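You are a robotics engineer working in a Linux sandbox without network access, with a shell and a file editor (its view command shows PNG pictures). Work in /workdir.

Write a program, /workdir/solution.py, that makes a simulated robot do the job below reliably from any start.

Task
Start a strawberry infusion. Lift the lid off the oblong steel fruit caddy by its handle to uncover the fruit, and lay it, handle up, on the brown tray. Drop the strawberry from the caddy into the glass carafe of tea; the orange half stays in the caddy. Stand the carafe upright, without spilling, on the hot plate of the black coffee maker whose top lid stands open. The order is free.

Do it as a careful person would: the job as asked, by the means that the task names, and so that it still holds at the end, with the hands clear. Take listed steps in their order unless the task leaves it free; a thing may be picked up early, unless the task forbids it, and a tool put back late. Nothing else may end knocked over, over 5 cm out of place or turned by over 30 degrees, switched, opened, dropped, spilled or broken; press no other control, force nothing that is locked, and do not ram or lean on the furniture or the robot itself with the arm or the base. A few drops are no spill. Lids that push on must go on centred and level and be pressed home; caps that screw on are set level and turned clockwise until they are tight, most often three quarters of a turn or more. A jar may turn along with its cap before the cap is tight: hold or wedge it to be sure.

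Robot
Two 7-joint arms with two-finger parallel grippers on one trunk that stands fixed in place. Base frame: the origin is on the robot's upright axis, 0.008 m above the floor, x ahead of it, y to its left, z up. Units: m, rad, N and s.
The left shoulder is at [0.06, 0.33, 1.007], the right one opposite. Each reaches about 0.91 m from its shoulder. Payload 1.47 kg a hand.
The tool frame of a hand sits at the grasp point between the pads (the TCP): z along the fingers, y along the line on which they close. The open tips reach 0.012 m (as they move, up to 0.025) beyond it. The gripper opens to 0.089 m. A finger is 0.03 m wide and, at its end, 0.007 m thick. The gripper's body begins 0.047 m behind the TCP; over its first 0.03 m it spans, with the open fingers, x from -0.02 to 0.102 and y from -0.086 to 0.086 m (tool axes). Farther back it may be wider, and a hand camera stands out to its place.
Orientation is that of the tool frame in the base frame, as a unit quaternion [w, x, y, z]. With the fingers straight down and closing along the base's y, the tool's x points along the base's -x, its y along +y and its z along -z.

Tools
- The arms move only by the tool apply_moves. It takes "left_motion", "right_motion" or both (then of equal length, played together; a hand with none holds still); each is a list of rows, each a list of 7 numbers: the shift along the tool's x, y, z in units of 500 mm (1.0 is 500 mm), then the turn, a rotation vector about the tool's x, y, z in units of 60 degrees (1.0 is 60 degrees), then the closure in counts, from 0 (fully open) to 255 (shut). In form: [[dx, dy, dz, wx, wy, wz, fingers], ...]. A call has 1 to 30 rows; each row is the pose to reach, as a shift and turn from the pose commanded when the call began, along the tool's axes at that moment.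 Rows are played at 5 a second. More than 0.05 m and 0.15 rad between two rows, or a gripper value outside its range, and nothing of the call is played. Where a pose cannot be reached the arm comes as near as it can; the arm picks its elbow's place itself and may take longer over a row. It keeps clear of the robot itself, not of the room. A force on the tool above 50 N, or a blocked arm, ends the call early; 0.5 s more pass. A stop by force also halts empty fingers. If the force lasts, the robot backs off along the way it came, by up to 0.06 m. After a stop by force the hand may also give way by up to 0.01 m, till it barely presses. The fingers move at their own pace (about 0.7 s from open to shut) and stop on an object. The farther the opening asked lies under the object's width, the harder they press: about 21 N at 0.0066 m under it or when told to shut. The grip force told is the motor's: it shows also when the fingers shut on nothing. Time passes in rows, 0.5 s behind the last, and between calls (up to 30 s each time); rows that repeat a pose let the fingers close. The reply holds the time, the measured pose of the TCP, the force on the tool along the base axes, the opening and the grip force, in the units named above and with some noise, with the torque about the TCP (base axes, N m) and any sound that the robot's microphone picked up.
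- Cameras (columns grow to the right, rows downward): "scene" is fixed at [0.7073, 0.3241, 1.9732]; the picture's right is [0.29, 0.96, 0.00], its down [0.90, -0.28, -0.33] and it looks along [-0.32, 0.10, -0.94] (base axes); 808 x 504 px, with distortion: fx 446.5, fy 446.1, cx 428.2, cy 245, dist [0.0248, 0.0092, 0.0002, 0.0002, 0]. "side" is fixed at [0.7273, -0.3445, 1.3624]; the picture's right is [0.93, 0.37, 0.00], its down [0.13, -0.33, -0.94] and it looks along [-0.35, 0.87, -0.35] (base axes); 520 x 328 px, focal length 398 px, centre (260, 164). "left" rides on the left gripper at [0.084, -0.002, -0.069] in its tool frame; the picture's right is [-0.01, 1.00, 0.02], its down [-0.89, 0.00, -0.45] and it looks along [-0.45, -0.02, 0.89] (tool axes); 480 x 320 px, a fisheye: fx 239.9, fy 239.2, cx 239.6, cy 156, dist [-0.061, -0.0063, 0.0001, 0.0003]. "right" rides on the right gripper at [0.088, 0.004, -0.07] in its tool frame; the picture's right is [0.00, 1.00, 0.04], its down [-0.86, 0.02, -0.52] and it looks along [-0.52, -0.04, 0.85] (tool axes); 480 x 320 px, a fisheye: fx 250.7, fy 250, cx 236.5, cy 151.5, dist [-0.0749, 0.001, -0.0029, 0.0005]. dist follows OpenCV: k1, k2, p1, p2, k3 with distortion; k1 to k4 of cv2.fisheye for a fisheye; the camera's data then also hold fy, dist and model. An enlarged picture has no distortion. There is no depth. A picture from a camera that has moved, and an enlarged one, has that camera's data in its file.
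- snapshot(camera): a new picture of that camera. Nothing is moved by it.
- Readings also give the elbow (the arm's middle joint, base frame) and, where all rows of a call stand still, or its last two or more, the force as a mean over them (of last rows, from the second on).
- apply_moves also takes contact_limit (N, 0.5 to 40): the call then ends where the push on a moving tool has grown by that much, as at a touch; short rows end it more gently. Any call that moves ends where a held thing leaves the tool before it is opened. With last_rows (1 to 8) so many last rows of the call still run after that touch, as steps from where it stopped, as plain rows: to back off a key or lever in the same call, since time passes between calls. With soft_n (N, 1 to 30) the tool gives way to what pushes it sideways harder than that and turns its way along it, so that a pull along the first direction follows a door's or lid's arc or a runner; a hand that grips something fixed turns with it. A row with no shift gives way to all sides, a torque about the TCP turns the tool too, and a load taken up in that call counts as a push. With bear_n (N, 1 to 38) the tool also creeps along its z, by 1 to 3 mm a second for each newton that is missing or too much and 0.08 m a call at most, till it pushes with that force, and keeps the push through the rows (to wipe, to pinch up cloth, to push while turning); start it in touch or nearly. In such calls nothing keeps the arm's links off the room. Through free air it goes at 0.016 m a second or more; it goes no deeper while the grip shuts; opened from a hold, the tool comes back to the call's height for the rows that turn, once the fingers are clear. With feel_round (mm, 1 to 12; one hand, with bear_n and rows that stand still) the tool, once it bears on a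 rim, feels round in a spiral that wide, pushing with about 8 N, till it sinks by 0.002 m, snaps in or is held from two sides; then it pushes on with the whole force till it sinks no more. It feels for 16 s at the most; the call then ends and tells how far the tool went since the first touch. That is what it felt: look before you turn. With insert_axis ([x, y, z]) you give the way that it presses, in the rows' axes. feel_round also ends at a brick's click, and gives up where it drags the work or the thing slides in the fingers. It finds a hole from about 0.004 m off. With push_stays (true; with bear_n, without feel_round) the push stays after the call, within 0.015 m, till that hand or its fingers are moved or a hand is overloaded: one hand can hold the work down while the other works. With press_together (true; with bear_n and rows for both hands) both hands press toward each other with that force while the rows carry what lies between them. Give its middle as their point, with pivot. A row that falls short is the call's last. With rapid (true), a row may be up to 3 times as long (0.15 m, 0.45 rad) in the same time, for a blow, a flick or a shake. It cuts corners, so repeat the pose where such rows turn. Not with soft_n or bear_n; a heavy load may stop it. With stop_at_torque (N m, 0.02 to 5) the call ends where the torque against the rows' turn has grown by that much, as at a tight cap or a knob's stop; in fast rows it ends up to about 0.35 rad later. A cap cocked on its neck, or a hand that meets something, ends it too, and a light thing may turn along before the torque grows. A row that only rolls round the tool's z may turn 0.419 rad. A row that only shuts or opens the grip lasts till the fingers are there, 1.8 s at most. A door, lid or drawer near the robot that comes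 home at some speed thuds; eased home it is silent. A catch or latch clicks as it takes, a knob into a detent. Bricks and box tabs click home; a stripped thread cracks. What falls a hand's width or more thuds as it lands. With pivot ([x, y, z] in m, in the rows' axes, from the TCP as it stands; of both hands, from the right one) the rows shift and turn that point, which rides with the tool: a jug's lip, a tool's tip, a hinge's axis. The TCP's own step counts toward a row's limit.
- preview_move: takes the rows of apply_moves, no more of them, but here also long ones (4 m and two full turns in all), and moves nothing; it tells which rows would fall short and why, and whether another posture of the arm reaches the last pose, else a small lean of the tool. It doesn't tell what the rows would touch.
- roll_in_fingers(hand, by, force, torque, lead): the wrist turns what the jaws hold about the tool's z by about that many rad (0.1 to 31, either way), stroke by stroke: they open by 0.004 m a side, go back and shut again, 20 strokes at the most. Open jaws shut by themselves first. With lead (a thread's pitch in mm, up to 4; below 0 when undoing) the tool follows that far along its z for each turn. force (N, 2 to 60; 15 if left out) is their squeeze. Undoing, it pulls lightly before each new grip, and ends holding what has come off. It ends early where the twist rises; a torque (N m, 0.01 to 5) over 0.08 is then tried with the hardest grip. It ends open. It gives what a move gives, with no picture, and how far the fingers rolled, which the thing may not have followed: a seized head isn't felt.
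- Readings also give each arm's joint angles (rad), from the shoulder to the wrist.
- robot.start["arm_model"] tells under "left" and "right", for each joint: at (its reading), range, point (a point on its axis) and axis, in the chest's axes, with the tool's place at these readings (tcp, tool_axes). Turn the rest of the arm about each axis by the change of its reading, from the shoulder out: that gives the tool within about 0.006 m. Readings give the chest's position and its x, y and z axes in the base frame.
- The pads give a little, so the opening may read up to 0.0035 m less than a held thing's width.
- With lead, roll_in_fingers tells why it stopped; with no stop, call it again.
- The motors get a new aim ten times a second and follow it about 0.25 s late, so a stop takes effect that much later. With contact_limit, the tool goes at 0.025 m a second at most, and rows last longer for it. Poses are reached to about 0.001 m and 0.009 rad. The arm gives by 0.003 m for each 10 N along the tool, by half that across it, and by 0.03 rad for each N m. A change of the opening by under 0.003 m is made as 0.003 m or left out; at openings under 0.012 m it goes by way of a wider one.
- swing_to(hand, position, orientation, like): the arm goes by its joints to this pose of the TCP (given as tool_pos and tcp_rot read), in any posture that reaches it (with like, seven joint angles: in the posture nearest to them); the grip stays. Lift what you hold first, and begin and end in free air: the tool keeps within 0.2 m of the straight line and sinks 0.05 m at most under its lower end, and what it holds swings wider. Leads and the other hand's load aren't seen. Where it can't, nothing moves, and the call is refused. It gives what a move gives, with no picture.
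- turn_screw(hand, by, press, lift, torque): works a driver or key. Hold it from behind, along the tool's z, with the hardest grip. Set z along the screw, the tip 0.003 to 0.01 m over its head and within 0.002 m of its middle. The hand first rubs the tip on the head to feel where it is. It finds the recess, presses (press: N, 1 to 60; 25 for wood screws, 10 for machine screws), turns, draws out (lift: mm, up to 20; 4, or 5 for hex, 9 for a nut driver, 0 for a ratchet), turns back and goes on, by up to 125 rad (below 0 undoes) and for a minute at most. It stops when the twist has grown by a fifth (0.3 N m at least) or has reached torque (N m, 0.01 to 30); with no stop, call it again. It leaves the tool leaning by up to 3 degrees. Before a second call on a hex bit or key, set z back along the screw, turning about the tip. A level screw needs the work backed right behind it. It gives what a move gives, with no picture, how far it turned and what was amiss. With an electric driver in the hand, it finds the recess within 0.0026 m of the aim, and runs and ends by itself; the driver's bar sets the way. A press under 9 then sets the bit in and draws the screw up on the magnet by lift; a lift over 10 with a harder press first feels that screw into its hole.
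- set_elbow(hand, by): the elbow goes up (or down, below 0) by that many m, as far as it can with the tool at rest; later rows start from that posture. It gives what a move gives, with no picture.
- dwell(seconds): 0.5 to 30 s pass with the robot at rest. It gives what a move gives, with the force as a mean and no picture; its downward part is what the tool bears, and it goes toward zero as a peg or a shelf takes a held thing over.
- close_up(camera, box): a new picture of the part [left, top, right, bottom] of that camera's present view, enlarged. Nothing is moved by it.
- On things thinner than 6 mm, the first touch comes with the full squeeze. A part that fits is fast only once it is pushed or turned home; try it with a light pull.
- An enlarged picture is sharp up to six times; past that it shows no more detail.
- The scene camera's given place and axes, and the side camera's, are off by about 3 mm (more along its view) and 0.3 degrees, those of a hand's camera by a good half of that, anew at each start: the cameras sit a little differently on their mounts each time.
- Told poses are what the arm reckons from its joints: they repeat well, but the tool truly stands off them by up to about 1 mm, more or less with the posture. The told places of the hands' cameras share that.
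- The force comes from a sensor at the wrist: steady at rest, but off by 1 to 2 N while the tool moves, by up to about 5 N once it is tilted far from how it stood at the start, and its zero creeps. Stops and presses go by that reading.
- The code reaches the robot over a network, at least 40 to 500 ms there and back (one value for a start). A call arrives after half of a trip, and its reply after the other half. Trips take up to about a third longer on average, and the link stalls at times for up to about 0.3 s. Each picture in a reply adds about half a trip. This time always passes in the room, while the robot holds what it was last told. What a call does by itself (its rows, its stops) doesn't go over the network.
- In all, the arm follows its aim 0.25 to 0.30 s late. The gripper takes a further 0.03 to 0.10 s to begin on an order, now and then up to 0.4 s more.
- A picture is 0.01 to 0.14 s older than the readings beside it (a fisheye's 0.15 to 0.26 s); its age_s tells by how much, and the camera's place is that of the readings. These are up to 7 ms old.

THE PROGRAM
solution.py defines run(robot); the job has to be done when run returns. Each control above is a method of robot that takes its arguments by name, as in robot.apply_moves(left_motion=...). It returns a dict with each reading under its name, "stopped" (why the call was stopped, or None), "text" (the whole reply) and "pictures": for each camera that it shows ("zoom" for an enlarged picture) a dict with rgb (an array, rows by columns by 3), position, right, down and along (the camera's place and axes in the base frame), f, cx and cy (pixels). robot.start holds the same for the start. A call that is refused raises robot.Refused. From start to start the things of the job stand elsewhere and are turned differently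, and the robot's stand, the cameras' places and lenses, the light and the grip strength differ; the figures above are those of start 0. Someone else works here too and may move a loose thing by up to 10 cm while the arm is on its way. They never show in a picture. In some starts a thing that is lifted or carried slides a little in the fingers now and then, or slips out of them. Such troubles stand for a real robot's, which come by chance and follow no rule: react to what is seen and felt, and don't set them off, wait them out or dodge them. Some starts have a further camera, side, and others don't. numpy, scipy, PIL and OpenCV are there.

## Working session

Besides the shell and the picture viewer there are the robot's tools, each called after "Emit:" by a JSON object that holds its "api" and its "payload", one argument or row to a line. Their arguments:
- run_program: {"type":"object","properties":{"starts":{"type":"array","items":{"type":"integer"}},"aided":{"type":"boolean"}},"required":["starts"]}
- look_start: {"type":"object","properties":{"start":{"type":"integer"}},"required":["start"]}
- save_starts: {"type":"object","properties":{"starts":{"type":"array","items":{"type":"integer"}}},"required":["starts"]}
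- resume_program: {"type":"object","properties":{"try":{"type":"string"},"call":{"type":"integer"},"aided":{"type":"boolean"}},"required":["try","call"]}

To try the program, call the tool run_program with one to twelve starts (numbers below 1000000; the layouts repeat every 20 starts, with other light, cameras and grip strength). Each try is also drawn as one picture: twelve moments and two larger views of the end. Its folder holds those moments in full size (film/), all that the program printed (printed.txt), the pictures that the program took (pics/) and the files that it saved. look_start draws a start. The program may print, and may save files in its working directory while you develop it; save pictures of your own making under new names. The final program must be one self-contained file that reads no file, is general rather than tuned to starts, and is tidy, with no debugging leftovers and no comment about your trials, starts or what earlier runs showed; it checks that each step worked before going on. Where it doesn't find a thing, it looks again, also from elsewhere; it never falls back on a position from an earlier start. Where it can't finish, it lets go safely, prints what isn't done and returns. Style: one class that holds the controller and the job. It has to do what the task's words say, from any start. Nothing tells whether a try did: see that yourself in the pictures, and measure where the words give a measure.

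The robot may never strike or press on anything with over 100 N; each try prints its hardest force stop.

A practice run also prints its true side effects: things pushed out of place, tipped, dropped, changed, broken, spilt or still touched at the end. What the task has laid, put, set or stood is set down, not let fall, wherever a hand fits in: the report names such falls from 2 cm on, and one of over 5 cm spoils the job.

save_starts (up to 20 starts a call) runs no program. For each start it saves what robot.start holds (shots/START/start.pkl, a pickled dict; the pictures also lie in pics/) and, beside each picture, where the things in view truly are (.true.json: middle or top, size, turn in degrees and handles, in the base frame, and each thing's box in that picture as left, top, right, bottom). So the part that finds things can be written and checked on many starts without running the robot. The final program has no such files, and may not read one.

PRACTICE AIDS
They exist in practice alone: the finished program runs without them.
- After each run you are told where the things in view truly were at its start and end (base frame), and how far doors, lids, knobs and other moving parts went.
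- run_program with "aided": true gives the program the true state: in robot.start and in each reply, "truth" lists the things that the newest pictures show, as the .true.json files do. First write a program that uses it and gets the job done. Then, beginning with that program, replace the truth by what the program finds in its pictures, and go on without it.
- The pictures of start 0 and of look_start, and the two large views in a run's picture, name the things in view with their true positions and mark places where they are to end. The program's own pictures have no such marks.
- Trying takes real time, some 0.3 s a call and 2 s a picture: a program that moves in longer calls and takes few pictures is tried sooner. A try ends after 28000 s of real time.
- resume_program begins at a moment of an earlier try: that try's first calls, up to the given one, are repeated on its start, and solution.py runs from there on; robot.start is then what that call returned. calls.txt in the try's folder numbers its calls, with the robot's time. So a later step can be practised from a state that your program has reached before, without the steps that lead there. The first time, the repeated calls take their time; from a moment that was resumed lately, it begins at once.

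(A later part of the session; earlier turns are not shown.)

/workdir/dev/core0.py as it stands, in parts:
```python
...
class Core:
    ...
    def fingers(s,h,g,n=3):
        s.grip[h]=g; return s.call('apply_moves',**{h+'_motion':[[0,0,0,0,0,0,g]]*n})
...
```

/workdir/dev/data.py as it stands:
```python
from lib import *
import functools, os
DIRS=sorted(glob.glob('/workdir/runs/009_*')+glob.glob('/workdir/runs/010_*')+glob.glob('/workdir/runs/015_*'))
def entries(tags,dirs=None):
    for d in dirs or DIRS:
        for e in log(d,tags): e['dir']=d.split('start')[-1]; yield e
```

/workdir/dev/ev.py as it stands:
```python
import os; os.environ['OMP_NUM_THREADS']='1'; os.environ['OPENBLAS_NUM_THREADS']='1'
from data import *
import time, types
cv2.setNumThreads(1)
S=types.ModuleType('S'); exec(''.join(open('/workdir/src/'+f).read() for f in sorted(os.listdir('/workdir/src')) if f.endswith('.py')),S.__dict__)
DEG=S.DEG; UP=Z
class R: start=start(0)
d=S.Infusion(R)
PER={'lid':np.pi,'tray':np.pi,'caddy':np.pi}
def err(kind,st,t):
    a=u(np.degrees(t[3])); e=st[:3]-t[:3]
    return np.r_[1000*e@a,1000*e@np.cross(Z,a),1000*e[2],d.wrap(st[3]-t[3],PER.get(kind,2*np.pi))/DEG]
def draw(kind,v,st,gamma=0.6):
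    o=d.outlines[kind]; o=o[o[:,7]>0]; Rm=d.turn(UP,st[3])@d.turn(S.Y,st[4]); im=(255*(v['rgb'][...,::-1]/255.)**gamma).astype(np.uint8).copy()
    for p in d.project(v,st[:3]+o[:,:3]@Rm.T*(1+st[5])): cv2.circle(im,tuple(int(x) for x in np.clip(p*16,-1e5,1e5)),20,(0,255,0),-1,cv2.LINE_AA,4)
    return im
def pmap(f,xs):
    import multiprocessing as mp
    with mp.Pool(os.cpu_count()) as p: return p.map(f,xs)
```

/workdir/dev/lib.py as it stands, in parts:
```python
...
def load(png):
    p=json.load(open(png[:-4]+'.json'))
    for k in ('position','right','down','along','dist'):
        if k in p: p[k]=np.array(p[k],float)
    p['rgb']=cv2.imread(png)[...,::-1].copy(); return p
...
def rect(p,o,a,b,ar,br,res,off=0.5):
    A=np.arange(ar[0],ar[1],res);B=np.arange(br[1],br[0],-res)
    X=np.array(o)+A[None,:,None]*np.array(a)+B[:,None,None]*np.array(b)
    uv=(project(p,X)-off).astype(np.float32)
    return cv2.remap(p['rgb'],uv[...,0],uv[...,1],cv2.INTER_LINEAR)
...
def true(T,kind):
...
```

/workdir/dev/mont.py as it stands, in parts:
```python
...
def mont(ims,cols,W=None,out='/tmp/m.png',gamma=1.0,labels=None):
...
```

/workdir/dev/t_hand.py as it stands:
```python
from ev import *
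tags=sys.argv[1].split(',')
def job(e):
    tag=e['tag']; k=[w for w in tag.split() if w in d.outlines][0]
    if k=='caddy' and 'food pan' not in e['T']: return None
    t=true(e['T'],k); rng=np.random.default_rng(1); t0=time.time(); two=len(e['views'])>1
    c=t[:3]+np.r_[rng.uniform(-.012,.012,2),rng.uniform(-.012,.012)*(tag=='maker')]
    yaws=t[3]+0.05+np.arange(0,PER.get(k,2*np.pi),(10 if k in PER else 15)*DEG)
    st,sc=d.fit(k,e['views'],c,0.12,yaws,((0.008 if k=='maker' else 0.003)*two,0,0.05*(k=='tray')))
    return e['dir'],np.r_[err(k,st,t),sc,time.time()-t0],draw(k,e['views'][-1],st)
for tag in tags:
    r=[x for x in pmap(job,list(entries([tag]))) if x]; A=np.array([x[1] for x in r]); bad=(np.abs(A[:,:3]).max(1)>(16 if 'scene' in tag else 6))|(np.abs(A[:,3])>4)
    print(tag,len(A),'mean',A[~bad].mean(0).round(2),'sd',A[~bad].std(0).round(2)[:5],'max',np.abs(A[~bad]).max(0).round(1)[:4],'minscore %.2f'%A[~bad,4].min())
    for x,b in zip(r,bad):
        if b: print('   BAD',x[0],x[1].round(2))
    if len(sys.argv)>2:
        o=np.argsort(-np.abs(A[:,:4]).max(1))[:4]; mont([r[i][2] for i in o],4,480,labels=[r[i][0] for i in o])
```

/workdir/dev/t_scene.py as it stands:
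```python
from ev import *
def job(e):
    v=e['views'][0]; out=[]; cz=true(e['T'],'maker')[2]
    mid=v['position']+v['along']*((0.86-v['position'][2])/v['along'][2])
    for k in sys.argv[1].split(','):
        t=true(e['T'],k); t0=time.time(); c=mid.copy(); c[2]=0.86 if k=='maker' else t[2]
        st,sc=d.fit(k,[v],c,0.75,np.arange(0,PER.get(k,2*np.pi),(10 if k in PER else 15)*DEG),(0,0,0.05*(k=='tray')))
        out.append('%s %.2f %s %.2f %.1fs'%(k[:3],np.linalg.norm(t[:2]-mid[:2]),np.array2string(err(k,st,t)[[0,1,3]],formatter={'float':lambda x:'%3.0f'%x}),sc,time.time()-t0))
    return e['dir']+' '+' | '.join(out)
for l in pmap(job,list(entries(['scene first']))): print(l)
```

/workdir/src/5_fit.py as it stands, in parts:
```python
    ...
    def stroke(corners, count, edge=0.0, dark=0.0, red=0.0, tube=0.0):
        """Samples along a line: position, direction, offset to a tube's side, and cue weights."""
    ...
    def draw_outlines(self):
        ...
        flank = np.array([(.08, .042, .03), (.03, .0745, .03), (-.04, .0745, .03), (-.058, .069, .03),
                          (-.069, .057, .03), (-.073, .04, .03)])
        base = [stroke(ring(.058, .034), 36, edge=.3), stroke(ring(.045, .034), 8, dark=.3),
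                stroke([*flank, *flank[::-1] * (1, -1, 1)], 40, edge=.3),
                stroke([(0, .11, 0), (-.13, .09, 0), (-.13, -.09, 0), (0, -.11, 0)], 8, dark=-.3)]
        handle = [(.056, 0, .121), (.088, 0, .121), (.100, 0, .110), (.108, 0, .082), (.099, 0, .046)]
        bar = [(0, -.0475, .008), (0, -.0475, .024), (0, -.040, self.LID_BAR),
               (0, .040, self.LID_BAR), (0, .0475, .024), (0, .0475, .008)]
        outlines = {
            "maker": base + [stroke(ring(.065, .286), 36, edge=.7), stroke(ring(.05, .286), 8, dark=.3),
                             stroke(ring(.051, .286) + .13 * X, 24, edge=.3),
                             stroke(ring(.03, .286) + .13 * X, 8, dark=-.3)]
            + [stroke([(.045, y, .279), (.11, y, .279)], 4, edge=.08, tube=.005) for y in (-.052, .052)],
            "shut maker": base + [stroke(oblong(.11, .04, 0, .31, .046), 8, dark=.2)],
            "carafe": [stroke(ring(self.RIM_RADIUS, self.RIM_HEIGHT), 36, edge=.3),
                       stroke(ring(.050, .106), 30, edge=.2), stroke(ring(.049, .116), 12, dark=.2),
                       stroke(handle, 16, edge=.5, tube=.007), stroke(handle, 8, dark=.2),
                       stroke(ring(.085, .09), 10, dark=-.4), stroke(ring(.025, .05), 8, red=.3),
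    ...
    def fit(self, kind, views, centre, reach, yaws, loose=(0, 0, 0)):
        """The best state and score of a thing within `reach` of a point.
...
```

View /tmp/m.png

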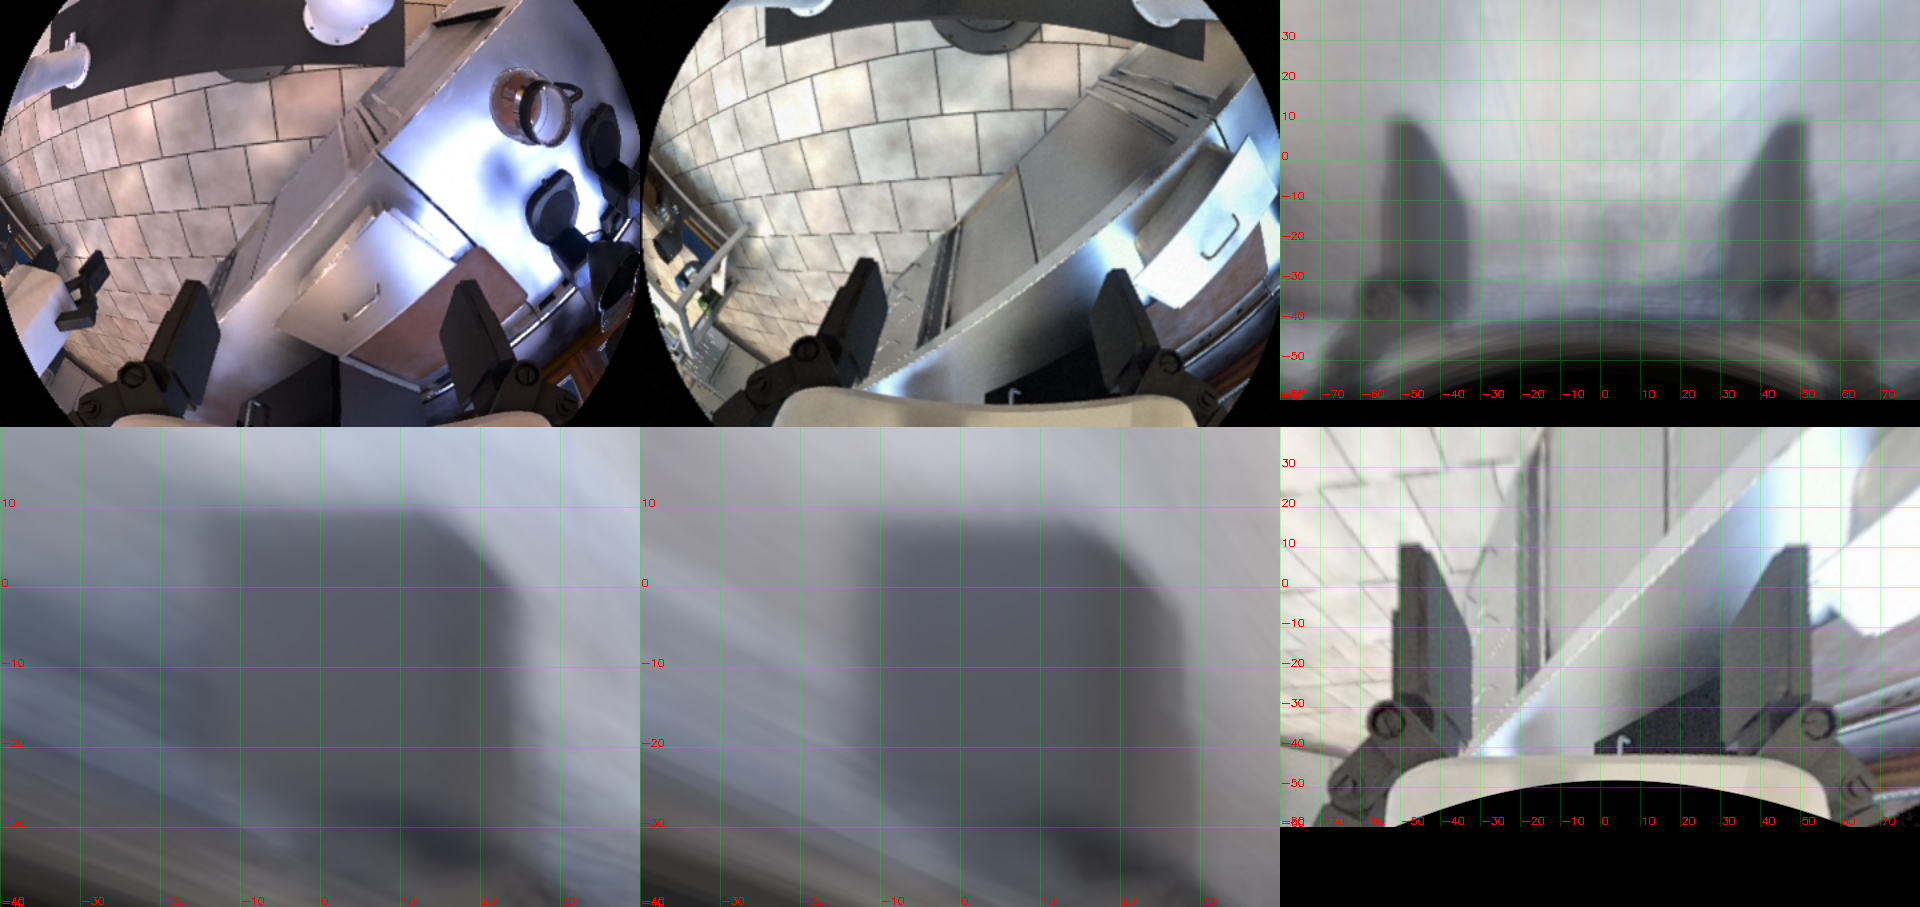

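```bash
cd /workdir && ls runs/015_start32/pics | head -8; python3 - <<'E'
p='src/5_fit.py'; s=open(p).read()
s=s.replace('''        outlines = {
''','''        finger = np.array([(-.014, .0444, -.024), (-.014, .0444, .0098), (.014, .0444, .0098),
                           (.014, .0515, .0098), (.014, .0535, -.024)])
        outlines = {
            "fingers": [stroke(finger * (1, side, 1), 50, edge=.5) for side in (-1, 1)],
''')
open(p,'w').write(s)
E
cd dev; python3 - <<'E'
from ev import *
V=pickle.load(open('/tmp/fingers.pkl','rb'))
def job(v):
    st,sc=d.fit('fingers',[v],np.zeros(3),0,[0],(0.005,0,0)); return np.r_[st[:3]*1000,st[3]/DEG,sc]
A=np.array(pmap(job,V)); print(A.mean(0),A.std(0)); print(A[:12].round(2).tolist())
E
```

```text
000_left.json
000_left.png
000_right.json
000_right.png
000_scene.json
000_scene.png
000_side.json
000_side.png
[ 0.6268 -0.3718  0.1538  0.152   0.6444] [2.369  1.392  2.1861 0.9593 0.0989]
[[1.14, -1.44, 0.78, -0.03, 0.74], [-0.42, 1.68, 2.72, 0.36, 0.75], [1.44, -1.53, 0.82, -0.04, 0.64], [0.1, -0.84, -0.24, 0.34, 0.56], [1.44, -1.11, -2.09, 0.03, 0.66], [2.38, -1.89, -0.63, 0.32, 0.55], [1.83, -2.81, 2.13, -0.1, 0.71], [1.84, 0.6, 1.27, 0.37, 0.63], [-2.17, -1.96, 2.11, -0.14, 0.61], [0.24, 0.69, 0.24, 0.65, 0.54], [3.8, -1.48, -1.45, -0.31, 0.7], [1.64, -0.2, -2.13, 0.36, 0.75]]
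```

```bash
cd /workdir/dev && cat > t_cal.py <<'E'
from ev import *
def hand(e,v): return min(e['poses'],key=lambda h:np.linalg.norm(e['poses'][h][0]-v['position']))
def job(dr):
    L=log(dr); cal={}; out=[]
    for e in L:
        v=e['views'][-1]
        if v.get('model')=='fisheye' and hand(e,v) not in cal:
            h=hand(e,v); p,Rm=e['poses'][h]; m={**v,'position':(v['position']-p)@Rm,**{k:v[k]@Rm for k in('right','down','along')},'rgb':cv2.imread(f'{dr}/pics/000_{h}.png')[...,::-1].copy()}
            st,sc=d.fit('fingers',[m],np.zeros(3),0,[0],(0.005,0,0)); cal[h]=(st[:3],sc,m)
    for e in L:
        k=e['tag']
        if k in('maker','lid','caddy','carafe') and hand(e,e['views'][-1]) in cal and not any(o[0]==k for o in out):
            h=hand(e,e['views'][-1]); dl,sc,m=cal[h]; t=true(e['T'],k); r=[]
            F=lambda v:np.array([v[q] for q in('right','down','along')]); dc=F(e['views'][-1])@e['poses'][h][1]@dl
            for g in (0,1):
                vs=[{**v,'position':v['position']-g*dc@F(v)} for v in e['views']]
                st,_=d.fit(k,vs,t[:3]+.003,0.015,[t[3]+.03],(0.005,0,0)); r.append(err(k,st,t)[:3])
            out.append((k,np.r_[r[0],r[1],sc],dr[-2:]))
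    return out
O=sum(pmap(job,DIRS),[])
for k in ('maker','lid','caddy','carafe'):
    A=np.array([o[1] for o in O if o[0]==k]); print(k,len(A),'mean',A.mean(0).round(1),'sd',A.std(0).round(2))
    for o in O:
        if o[0]==k and np.abs(o[1][3:6]-A.mean(0)[3:6]).max()>3.5: print('  ',o[2],o[1].round(2))
E
python3 t_cal.py
```

```text
maker 23 mean [-0.4 -0.2  1.5 -0.1 -0.6  2.2  0.6] sd [1.46 1.62 2.64 1.51 2.19 2.65 0.07]
   23 [ 1.92 -1.69  0.68  3.66 -3.52  1.36  0.6 ]
   30 [-0.53  0.21  2.89  1.35  6.87 12.26  0.4 ]
   41 [ 2.64 -0.25 -0.19  3.98 -1.74  0.05  0.59]
lid 23 mean [-0.6  0.   1.3 -0.7 -0.6  1.4  0.6] sd [0.97 1.45 1.87 1.49 1.77 1.91 0.1 ]
   18 [-2.29 -2.25  0.78  3.64 -0.72  2.82  0.34]
   30 [-0.68  1.    2.64  3.71 -7.86  9.4   0.4 ]
caddy 23 mean [ 0.2 -0.   0.3 -0.3 -0.6  0.6  0.6] sd [1.17 1.67 1.7  1.64 2.26 2.27 0.1 ]
   18 [-1.6  -3.2  -0.19  5.87  0.95  6.86  0.34]
   28 [ 1.75  0.27  2.83 -0.12  2.94  0.16  0.58]
   30 [ 2.62  1.12  0.85  2.76 -8.16  7.7   0.4 ]
carafe 23 mean [-1.   0.1  2.  -0.6  0.4  1.8  0.6] sd [1.44 1.56 2.03 2.06 1.46 2.05 0.07]
   30 [-2.62  1.16  3.21  8.14  4.18 10.71  0.4 ]
```

```bash
cd /workdir/dev && python3 - <<'E'
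s=open('t_cal.py').read()
i=s.index("    for e in L:\n        v=e['views'][-1]"); j=s.index("    for e in L:\n        k=e['tag']")
s=s[:i]+'''    M={}
    for e in L:
        if e['tag'] in('lid','caddy','maker'):
            v=e['views'][-1]; h=hand(e,v); p,Rm=e['poses'][h]
            M.setdefault(h,[]).append({**v,'position':(v['position']-p)@Rm,**{k:v[k]@Rm for k in('right','down','along')}})
    for h in M:
        st,sc=d.fit('fingers',M[h],np.zeros(3),0,[0],(0.005,0,0)); cal[h]=(st[:3],sc,0)
'''+s[j:]
s=s[:s.index("    for o in O:")]+"    print('   MAD',(1.48*np.median(np.abs(A-np.median(A,0)),0)).round(2),'corr',[round(np.corrcoef(A[:,i],A[:,i]-A[:,i+3])[0,1],2) for i in range(3)])\n"
open('t_cal2.py','w').write(s)
E
python3 t_cal2.py
```

```text
maker 23 mean [-0.5 -0.2  1.5 -2.7 -5.5  4.5  0.3] sd [ 1.32  1.62  2.65  8.53 11.33  9.51  0.07]
   MAD [0.89 2.07 2.28 3.13 3.08 2.88 0.06] corr [np.float64(0.22), np.float64(-0.23), np.float64(0.32)]
lid 23 mean [-0.6  0.   1.4 -1.4 -0.4  1.4  0.4] sd [0.97 1.45 1.87 0.61 1.03 0.85 0.11]
   MAD [1.4  1.67 2.06 0.47 0.76 0.98 0.14] corr [np.float64(0.78), np.float64(0.72), np.float64(0.89)]
caddy 23 mean [ 0.2  0.2  0.3 -0.9 -0.4  0.5  0.4] sd [1.18 1.81 1.69 0.58 1.5  0.97 0.11]
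   MAD [1.23 2.12 1.46 0.41 2.04 0.46 0.14] corr [np.float64(0.88), np.float64(0.62), np.float64(0.82)]
carafe 23 mean [-1.   0.1  1.9  0.7  1.2  2.3  0.3] sd [ 1.54  1.47  1.77 11.92 11.12  3.57  0.07]
   MAD [1.21 1.01 1.81 3.75 3.44 1.6  0.06] corr [np.float64(0.16), np.float64(-0.08), np.float64(0.24)]
```

```bash
cd /workdir/dev
python3 - <<'E'
from ev import *
ims=[];lab=[]
for tag,w in (('caddy',.035),('carafe',.06)):
    seen=set()
    for e in list(entries([tag]))[::-1]:
        if e['dir'] in seen or 'strawberry' not in e['T']: continue
        seen.add(e['dir']); c=np.array(e['T']['strawberry']['centre']); t=true(e['T'],'strawberry'); a=u(np.degrees(t[3]))
        if tag=='carafe':
            k=true(e['T'],'carafe')
            if np.linalg.norm(k[:2]-c[:2])>.06: c=k[:3]+.02*Z
        ims.append(rect(e['views'][0],c,a,np.cross(Z,a),(-w,w),(-w,w),w/75)[...,::-1].copy()); lab.append(e['dir'])
    ims.append(ims[0]*0); lab.append('')
mont(ims,12,150,gamma=.8,labels=lab)
E
```

```text
(no output)
```

View /tmp/m.png

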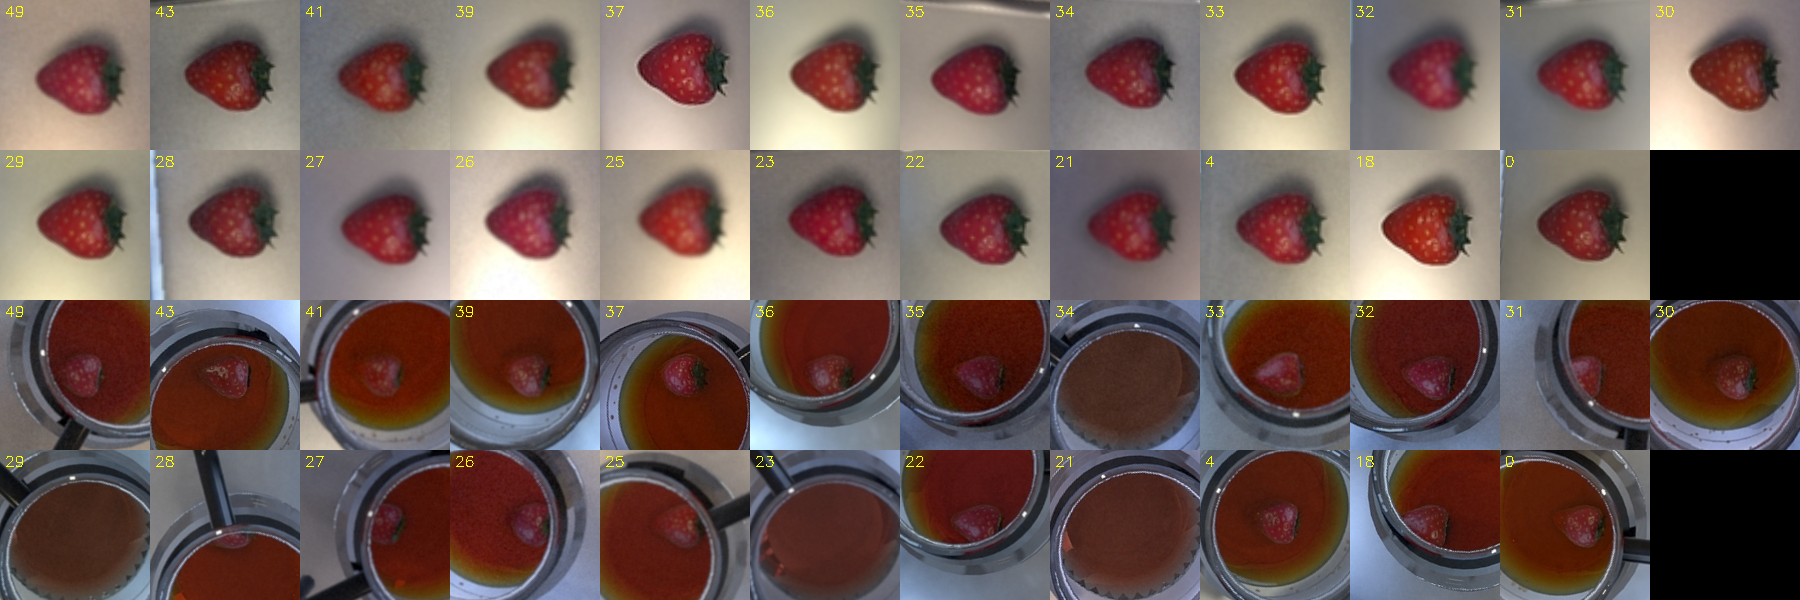

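```bash
cd /workdir && ls . src dev runs && wc -l src/* dev/*.py && cat src/1_head.py src/3_core.py
```

```text
.:
dev
pics
runs
shots
solution.py
src
start0

dev:
aided.py
aided2.py
avg.py
build_aided.sh
core0.py
data.py
e1.py
e2.py
e3.py
e4.py
e5.py
e6.py
ev.py
lib.py
mont.py
show.py
t_cal.py
t_cal2.py
t_hand.py
t_scene.py
trace.py

runs:
002_start11
002_start4
003_start7
004_start7
005_start7
006_start27
006_start47
007_start4
008_start0
008_start4
009_start0
009_start18
009_start4
010_start21
010_start22
010_start23
010_start25
010_start26
010_start27
010_start28
010_start29
010_start30
010_start31
011_start22
012_start22
013_start22
014_start22
014_start42
015_start32
015_start33
015_start34
015_start35
015_start36
015_start37
015_start39
015_start41
015_start43
015_start49

src:
1_head.py
3_core.py
4_see.py
5_fit.py
6_job.py
   52 src/1_head.py
  311 src/3_core.py
   70 src/4_see.py
  134 src/5_fit.py
  282 src/6_job.py
    9 dev/aided.py
   34 dev/aided2.py
   20 dev/avg.py
   75 dev/core0.py
    6 dev/data.py
   20 dev/e1.py
   31 dev/e2.py
   21 dev/e3.py
   35 dev/e4.py
   38 dev/e5.py
   20 dev/e6.py
   19 dev/ev.py
   61 dev/lib.py
   20 dev/mont.py
    8 dev/show.py
   24 dev/t_cal.py
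   25 dev/t_cal2.py
   17 dev/t_hand.py
   10 dev/t_scene.py
   30 dev/trace.py
 1372 total
"""Start a strawberry infusion with a two-armed robot.

The caddy's lid is laid on the tray, the strawberry is dropped into the carafe,
and the carafe is stood on the hot plate of the coffee maker with the open top.

Lengths are in metres and angles in radians, in the base frame.  The place of a
thing is (x, y, z of its foot, yaw).  A tool pose is a position and a rotation
matrix; most helpers take whole batches of them.
"""
import itertools

import cv2
import numpy as np
from scipy.spatial.transform import Rotation

X, Y, UP = np.eye(3)
DEG = np.pi / 180


class Infusion:
    """The controller of both arms and the job that they do."""

    HANDS = {"left": 1, "right": -1}
    OPEN = 0.0889                # widest opening of the fingers
    WORKTOP = 0.86               # height at which the counter is first looked for
    PLATE_HEIGHT = 0.034         # hot plate over the foot of its coffee maker
    CADDY_HEIGHT = 0.100
    CADDY_FLOOR = 0.004
    TRAY_FLOOR = 0.008
    LID_HALF = np.array([0.0885, 0.158])
    TRAY_HALF = np.array([0.150, 0.210])
    LID_BAR = 0.0315             # middle of the lid's handle over the lid's foot
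    RIM_HEIGHT = 0.134           # of the carafe
    RIM_RADIUS = 0.0495

    # What the hands keep clear of, as upright prisms in each thing's own frame:
    # (middle x, half x, half y, corner radius, foot, top, flare, wall if hollow).
    MAKER_SOLIDS = [(0, .080, .074, .025, 0, .034, 0, 0), (-.088, .012, .010, 0, 0, .025, 0, 0),
                    (0, .017, .017, .017, .174, .258, .58, 0), (0, .066, .066, .066, .258, .29, 0, 0),
                    (.135, .063, .062, .010, 0, .290, 0, 0)]
    SOLIDS = {
        "maker": MAKER_SOLIDS + [(.22, .04, .075, 0, .28, .57, 0, 0)],
        "shut maker": MAKER_SOLIDS + [(.046, .14, .075, .03, .28, .315, 0, 0)],
        "carafe": [(0, .043, .043, .043, 0, .100, 0, .022), (0, .043, .043, .043, 0, .134, 0, .009),
                   (.083, .033, .007, .007, .033, .128, 0, 0)],
        "caddy": [(0, .066, .129, .020, 0, .100, .06, .020)],
        "lid": [(0, .0885, .158, 0, 0, .006, 0, 0), (0, .004, .048, .004, 0, .037, 0, 0)],
        "tray": [(0, .150, .210, .030, 0, .018, 0, 0)],
        "orange": [(0, .037, .037, .037, 0, .036, -.4, 0)],
        "beyond": [(0, .240, .250, 0, 0, .300, 0, 0)],
    }

    def __init__(self, robot):
        self.robot = robot
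        self.readings = dict(robot.start)
        self.arms = robot.start["arm_model"]
        self.chest = np.array(robot.start["chest position"])
        self.cameras = robot.start["pictures"]
        self.mounts = {hand: self.mount(hand) for hand in self.HANDS}
        self.opening = dict.fromkeys(self.HANDS, self.OPEN)
        self.resting = set()
        self.random = np.random.default_rng(0)
        self.outlines = self.draw_outlines()
        self.scene_shift = np.zeros(3)
        self.counter = self.WORKTOP
        self.places = {}
        self.fixtures = []
        self.load = None
        scene = self.cameras["scene"]
        self.middle = scene["position"] + scene["along"] * (
            (self.counter - scene["position"][2]) / scene["along"][2])

    # ------------------------------------------------------------------ geometry

    @staticmethod
    def heading(angle):
        return np.stack([np.cos(angle), np.sin(angle), np.zeros(np.shape(angle))], -1)

    @staticmethod
    def wrap(angle, period=2 * np.pi):
        return (angle + period / 2) % period - period / 2

    @staticmethod
    def unit(vector):
        return vector / (np.linalg.norm(vector, axis=-1, keepdims=True) + 1e-12)

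    @staticmethod
    def turn(axis, angle):
        """Rotation matrices about one axis."""
        cross = np.cross(np.eye(3), axis / np.linalg.norm(axis))
        angle = np.asarray(angle, float)[..., None, None]
        return np.eye(3) + np.sin(angle) * cross + (1 - np.cos(angle)) * (cross @ cross)

    @staticmethod
    def choices(*options):
        """Every combination of the options, as one array for each of them."""
        return np.array(list(itertools.product(*options)), float).T

    def aim(self, yaw, lean=0.0, toward=0.0):
        """Fingers down with the camera at `yaw`, then leaning to point toward a bearing."""
        return (self.turn(UP, toward) @ self.turn(Y, -np.asarray(lean))
                @ self.turn(UP, yaw - toward) @ np.diag([1.0, -1.0, -1.0]))

    def to_world(self, place, points):
        return place[:3] + points @ self.turn(UP, place[3]).T

    def to_local(self, place, points):
        return (points - place[:3]) @ self.turn(UP, place[3])

    def shoulder(self, hand):
        return self.chest + self.arms[hand]["point"][0]

    def bearing(self, hand, point):
        offset = point[..., :3] - self.shoulder(hand)
        return np.arctan2(offset[..., 1], offset[..., 0])

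    def nearest_hand(self, point):
        return min(self.HANDS, key=lambda hand: np.linalg.norm(point[:3] - self.shoulder(hand)))

    # ------------------------------------------------------------------ planning

    def chain(self, hand, joints):
        """Tool positions, tool axes, joint points and joint axes for rows of joint angles."""
        arm = self.arms[hand]
        rot = np.tile(np.eye(3), (len(joints), 1, 1))
        shift = self.chest
        points, axes = [], []
        for angle, zero, point, axis in zip(joints.T, arm["at"], arm["point"], arm["axis"]):
            points.append(rot @ point + shift)
            axes.append(rot @ axis)
            rot = rot @ self.turn(np.array(axis), angle - zero)
            shift = points[-1] - rot @ point
        return (rot @ arm["tcp"] + shift, rot @ np.transpose(arm["tool_axes"]),
                np.stack(points, 1), np.stack(axes, 1))

    def posture(self, hand, pos, rot):
        """Elbow-up joint angles for tool poses, and their strain (over 1: out of reach)."""
        joints = np.tile([0, 0.2, 0, 1.6, 0, 1.2, 0], (len(pos), 1))
        joints[:, 0] = self.arms[hand]["axis"][0][2] * self.bearing(hand, pos - 0.25 * rot[..., 2])
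        _, now, _, axes = self.chain(hand, joints)
        joints[:, 6] = np.arctan2((np.cross(now[..., 0], rot[..., 0]) * axes[:, 6]).sum(1),
                                  (now[..., 0] * rot[..., 0]).sum(1))
        free = [0, 1, 3, 4, 5, 6]
        for _ in range(20):
            tcp, now, points, axes = self.chain(hand, joints)
            twist = Rotation.from_matrix(rot @ now.swapaxes(1, 2)).as_rotvec()
            error = np.hstack([pos - tcp, 0.3 * twist])
            rates = np.concatenate([np.cross(axes, tcp[:, None] - points), 0.3 * axes], 2)[:, free]
            step = np.linalg.solve(rates @ rates.swapaxes(1, 2) + 1e-4 * np.eye(6),
                                   rates @ error[..., None])[..., 0]
            joints[:, free] += step / np.maximum(1, np.abs(step).max(1, keepdims=True) / 0.4)
        joints[:, 6] = self.wrap(joints[:, 6])
        strain = 1e3 * np.linalg.norm(error, axis=1)
        for joint, easy, limit in ((0, 2.4, 2.9), (0, -2.4, -2.9), (1, -1.3, -1.9), (3, 1.0, 0.6),
                                   (3, 2.55, 2.92), (4, 1.4, 2.6), (4, -1.4, -2.6), (5, 0.6, 0.22),
                                   (5, 2.5, 2.9), (6, 2.55, 2.92), (6, -2.55, -2.92)):
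            strain = np.maximum(strain, (joints[:, joint] - easy) / (limit - easy))
        return joints, strain

    def hand_points(self, hand, opening):
        """Points on the outside of a hand, in its tool frame."""
        half, tip = opening / 2, self.finger_reach(opening)
        knuckle = np.array([.007, np.interp(opening, [0, .054, .089], [.052, .075, .086]),
                            np.interp(opening, [0, .054, .089], [-.038, -.052, -.066])])
        joint = np.array([.014, half + .020, tip - .046])
        corners = [(.016, half, tip), (.016, half + .007, tip), (.011, half + .014, tip - .009),
                   (.016, half + .011, tip - .022), (.016, half + .014, tip - .036),
                   joint, (joint + knuckle) / 2, knuckle, knuckle - (0, .004, .014)]
        for back in (.047, .058, .069, .08, .10, .125, .15, .19):
            depth = np.interp(back, [.047, .15], [.026, .039])
            width = np.interp(back, [.047, .06, .11, .15], [.046, .051, .050, .043])
            corners += [(depth, 0.4 * width, -back), (0.7 * depth, width, -back)]
        body = np.array(corners)[:, None] * [(1, 1, 1), (1, -1, 1), (-1, 1, 1), (-1, -1, 1)]
        lens = self.mounts[hand]["position"]
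        extras = np.array([(-.058, 0, -.079), (-.043, 0, -.079), (-.058, 0, -.098), (-.058, 0, -.118),
                           *np.linspace((.032, 0, -.048), lens + (.009, 0, .006), 6),
                           lens + (.018, 0, .004), lens + (.024, 0, -.013), lens + (.004, 0, -.027)])
        return np.vstack([body.reshape(-1, 3), extras + .018 * Y, extras, extras - .018 * Y])

    @staticmethod
    def finger_reach(opening):
        """How far the fingertips stand beyond the tool's grasp point."""
        return np.interp(opening, [0, .02, .04, .054, .07, .089], [.0243, .025, .024, .022, .0185, .012])

    def clearance(self, points, ignore=()):
        """Distance from points to the counter or to the nearest thing that is known."""
        nearest = points[..., 2] - self.counter + ("counter" in ignore)
        for kind, place in [*self.places.items(), *self.fixtures]:
            if kind in ignore or kind not in self.SOLIDS:
                continue
            x, y, z = np.moveaxis(self.to_local(place, points).astype(np.float32), -1, 0)
            for middle, half_x, half_y, radius, foot, top, flare, wall in self.SOLIDS[kind]:
                dx, dy = np.abs(x - middle) - half_x + radius, np.abs(y) - half_y + radius
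                side = (np.hypot(np.maximum(dx, 0), np.maximum(dy, 0)) - radius
                        + np.minimum(np.maximum(dx, dy), 0) - flare * (np.clip(z, foot, top) - foot))
                if wall:
                    side = np.abs(side - wall / 2) - wall / 2
                nearest = np.minimum(nearest, np.maximum(side, np.maximum(foot - z, z - top)))
        return nearest

    def arm_clearance(self, hand, joints, opening, ignore=()):
        """Distance from the hand and the arm to the room, for rows of joint angles."""
        pos, rot, points, _ = self.chain(hand, joints)
        shell = pos[:, None] + self.hand_points(hand, opening) @ rot.swapaxes(1, 2)
        elbow, wrist = points[:, 3], points[:, 5]
        links = np.stack([pos - 0.247 * rot[..., 2]]
                         + [wrist + part * (elbow - wrist) for part in np.linspace(0, 1, 5)], 1)
        return np.minimum(self.clearance(shell, ignore).min(1),
                          self.clearance(links, ignore).min(1) - 0.055)

    def effort(self, hand, pos, rot, opening, margin, ignore=()):
        """Cost of ways given as (way, step) arrays of poses; infinite where one won't do."""
        ways, steps = pos.shape[:2]
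        rot = np.broadcast_to(rot, (ways, steps, 3, 3))
        joints, strain = self.posture(hand, pos.reshape(-1, 3), rot.reshape(-1, 3, 3))
        joints, strain = joints.reshape(ways, steps, 7), strain.reshape(ways, steps).max(1)
        able = (strain <= 1) & (np.abs(np.diff(joints, axis=1)) < 2.5).all((1, 2))
        cost = np.full(ways, np.inf)
        if able.any():
            room = self.arm_clearance(hand, joints[able].reshape(-1, 7), opening, ignore)
            room = room.reshape(-1, steps).min(1)
            travel = np.abs(joints[able, 0] - self.joints(hand)).max(1)
            travel += np.abs(np.diff(joints[able], axis=1)).max(2).sum(1)
            cost[able] = np.where(room < margin, np.inf, strain[able] ** 2 + 0.04 * travel
                                  + (margin / np.maximum(room, margin)) ** 2)
        return cost

    @staticmethod
    def ranked(cost, what, count=1):
        """Indices of the cheapest choices."""
        order = [index for index in np.argsort(cost)[:count] if np.isfinite(cost[index])]
        if not order:
            raise RuntimeError(f"there is no clear way {what}")
        return order

    # ------------------------------------------------------------------ moving

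    def call(self, control, **arguments):
        reply = getattr(self.robot, control)(**arguments)
        self.readings.update(reply)
        return reply

    def pose(self, hand):
        w, x, y, z = self.readings[f"{hand}_tcp_rot"]
        return np.array(self.readings[f"{hand}_tool_pos"]), Rotation.from_quat([x, y, z, w]).as_matrix()

    def joints(self, hand):
        return np.array(self.readings[f"{hand}_joint angles"])

    def gap(self, hand):
        return self.readings[f"{hand}_finger_gap"]

    def steady_force(self, hand):
        return np.array(self.call("dwell", seconds=0.6)[f"{hand}_contact_force"])

    def rows(self, hand, poses):
        """Poses as rows of a move that begins at the hand's present pose."""
        start, axes = self.pose(hand)
        closure = int(np.clip(round(255 * (1 - self.opening[hand] / self.OPEN)), 0, 255))
        rows, last = [], np.zeros(3)
        for pos, rot in poses:
            twist = Rotation.from_matrix(axes.T @ rot).as_rotvec()
            other = twist - 2 * np.pi * self.unit(twist)
            last = twist if np.linalg.norm(twist - last) <= np.linalg.norm(other - last) else other
            rows.append([*((pos - start) @ axes / 0.5).tolist(), *(last / (60 * DEG)).tolist(), closure])
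        return rows

    def in_reach(self, hand, poses):
        reply = self.robot.preview_move(**{f"{hand}_motion": self.rows(hand, poses)})
        return "fall short" not in reply["text"]

    def move(self, hand, way, speed=0.15, spin=0.6, **limits):
        """Go along straight lines through the poses; tell whether the last one was reached."""
        pos, rot = self.pose(hand)
        steps = []
        for goal, goal_rot in way:
            twist = Rotation.from_matrix(rot.T @ goal_rot).as_rotvec()
            seconds = max(np.linalg.norm(goal - pos) / speed, np.linalg.norm(twist) / spin)
            for part in np.linspace(0, 1, int(5 * seconds) + 2)[1:]:
                steps.append((pos + part * (goal - pos),
                              rot @ Rotation.from_rotvec(part * twist).as_matrix()))
            pos, rot = goal, goal_rot
        self.resting.discard(hand)
        for first in range(0, len(steps), 30):
            batch = steps[first:first + 30]
            reply = self.call("apply_moves", **{f"{hand}_motion": self.rows(hand, batch)}, **limits)
            pos, rot = self.pose(hand)
            if (reply["stopped"] or np.linalg.norm(pos - batch[-1][0]) > 0.012
                    or Rotation.from_matrix(rot.T @ batch[-1][1]).magnitude() > 0.028):
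                return False
        return True

    def set_fingers(self, hand, *openings):
        rows = []
        for opening in openings:
            self.opening[hand] = opening
            rows += self.rows(hand, [self.pose(hand)])
        self.call("apply_moves", **{f"{hand}_motion": rows})

    def back_off(self, hand, distance):
        """Draw the hand back along its fingers."""
        pos, rot = self.pose(hand)
        self.move(hand, [(pos - distance * rot[:, 2], rot)], speed=0.08)

    def swing(self, hand, pos, rot, joints):
        x, y, z, w = Rotation.from_matrix(rot).as_quat().tolist()
        try:
            reply = self.call("swing_to", hand=hand, position=pos.tolist(),
                              orientation=[w, x, y, z], like=joints.tolist())
        except self.robot.Refused:
            return False
        self.resting.discard(hand)
        return not reply["stopped"]

    def stand_offs(self, hand, pos, rot):
        """Places with free air round the hand that a straight line joins to a pose."""
        inward = -self.heading(self.bearing(hand, pos))
        shifts = [0 * UP] + [size * way for size in (0.04, 0.08, 0.14, 0.22) for way in
                             (-rot[:, 2], UP, self.unit(UP + inward), inward)]
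        lines = pos + np.linspace(0, 1, 6)[:, None] * np.array(shifts)[:, None]
        joints, strain = self.posture(hand, lines.reshape(-1, 3), np.tile(rot, (lines.size // 3, 1, 1)))
        room = self.arm_clearance(hand, joints, self.opening[hand]).reshape(-1, 6)
        fine = (strain[5::6] <= 1) & (room.min(1) >= min(room[0, 0], 0.02) - 0.002) & (room[:, 5] > 0.02)
        return list(zip(lines[fine, 5], joints[5::6][fine]))

    def travel(self, hand, pos, rot):
        """Take a hand through free air to a pose, ending in the elbow-up posture."""
        start, axes = self.pose(hand)
        exits = [(start, self.joints(hand))] + [
            choice for choice in self.stand_offs(hand, start, axes) if (choice[0] != start).any()]
        routes = sorted(itertools.product(exits, self.stand_offs(hand, pos, rot)), key=lambda route:
                        np.linalg.norm(route[0][0] - start) + np.linalg.norm(route[1][0] - pos))
        for (out, first), (entry, last) in routes:
            if self.arm_clearance(hand, np.linspace(first, last, 25), self.opening[hand]).min() > 0.02:
                return ((np.allclose(out, start) or self.move(hand, [(out, axes)]))
                        and self.swing(hand, entry, rot, last)
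                        and (np.allclose(entry, pos) or self.move(hand, [(pos, rot)])))
        return False

    def rest(self, hand):
        """Put an arm out of the way of the work, the other arm and the scene camera."""
        if hand in self.resting:
            return
        poses = []
        for aside in (90 * DEG, 35 * DEG):
            angle = self.bearing(hand, self.middle) + self.HANDS[hand] * aside
            poses.append((self.shoulder(hand) + 0.3 * self.heading(angle) + 0.25 * UP, self.aim(angle)))
        if self.travel(hand, *poses[0]) or (self.travel(hand, *poses[1]) and self.travel(hand, *poses[0])):
            self.resting.add(hand)

    def go_to(self, hand, pos, rot, opening=None):
        """Bring a hand to the work, with the other arm out of its way."""
        self.rest("left" if hand == "right" else "right")
        if opening is not None and opening < self.opening[hand]:
            self.set_fingers(hand, opening)
        if not self.travel(hand, pos, rot):
            angle = self.bearing(hand, pos)
            halfway = self.shoulder(hand) + 0.33 * self.heading(angle) + 0.25 * UP
            if not (self.travel(hand, halfway, self.aim(angle)) and self.travel(hand, pos, rot)):
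                raise RuntimeError(f"the {hand} arm cannot get to the work")
        if opening is not None and opening > self.opening[hand]:
            self.set_fingers(hand, opening)
```

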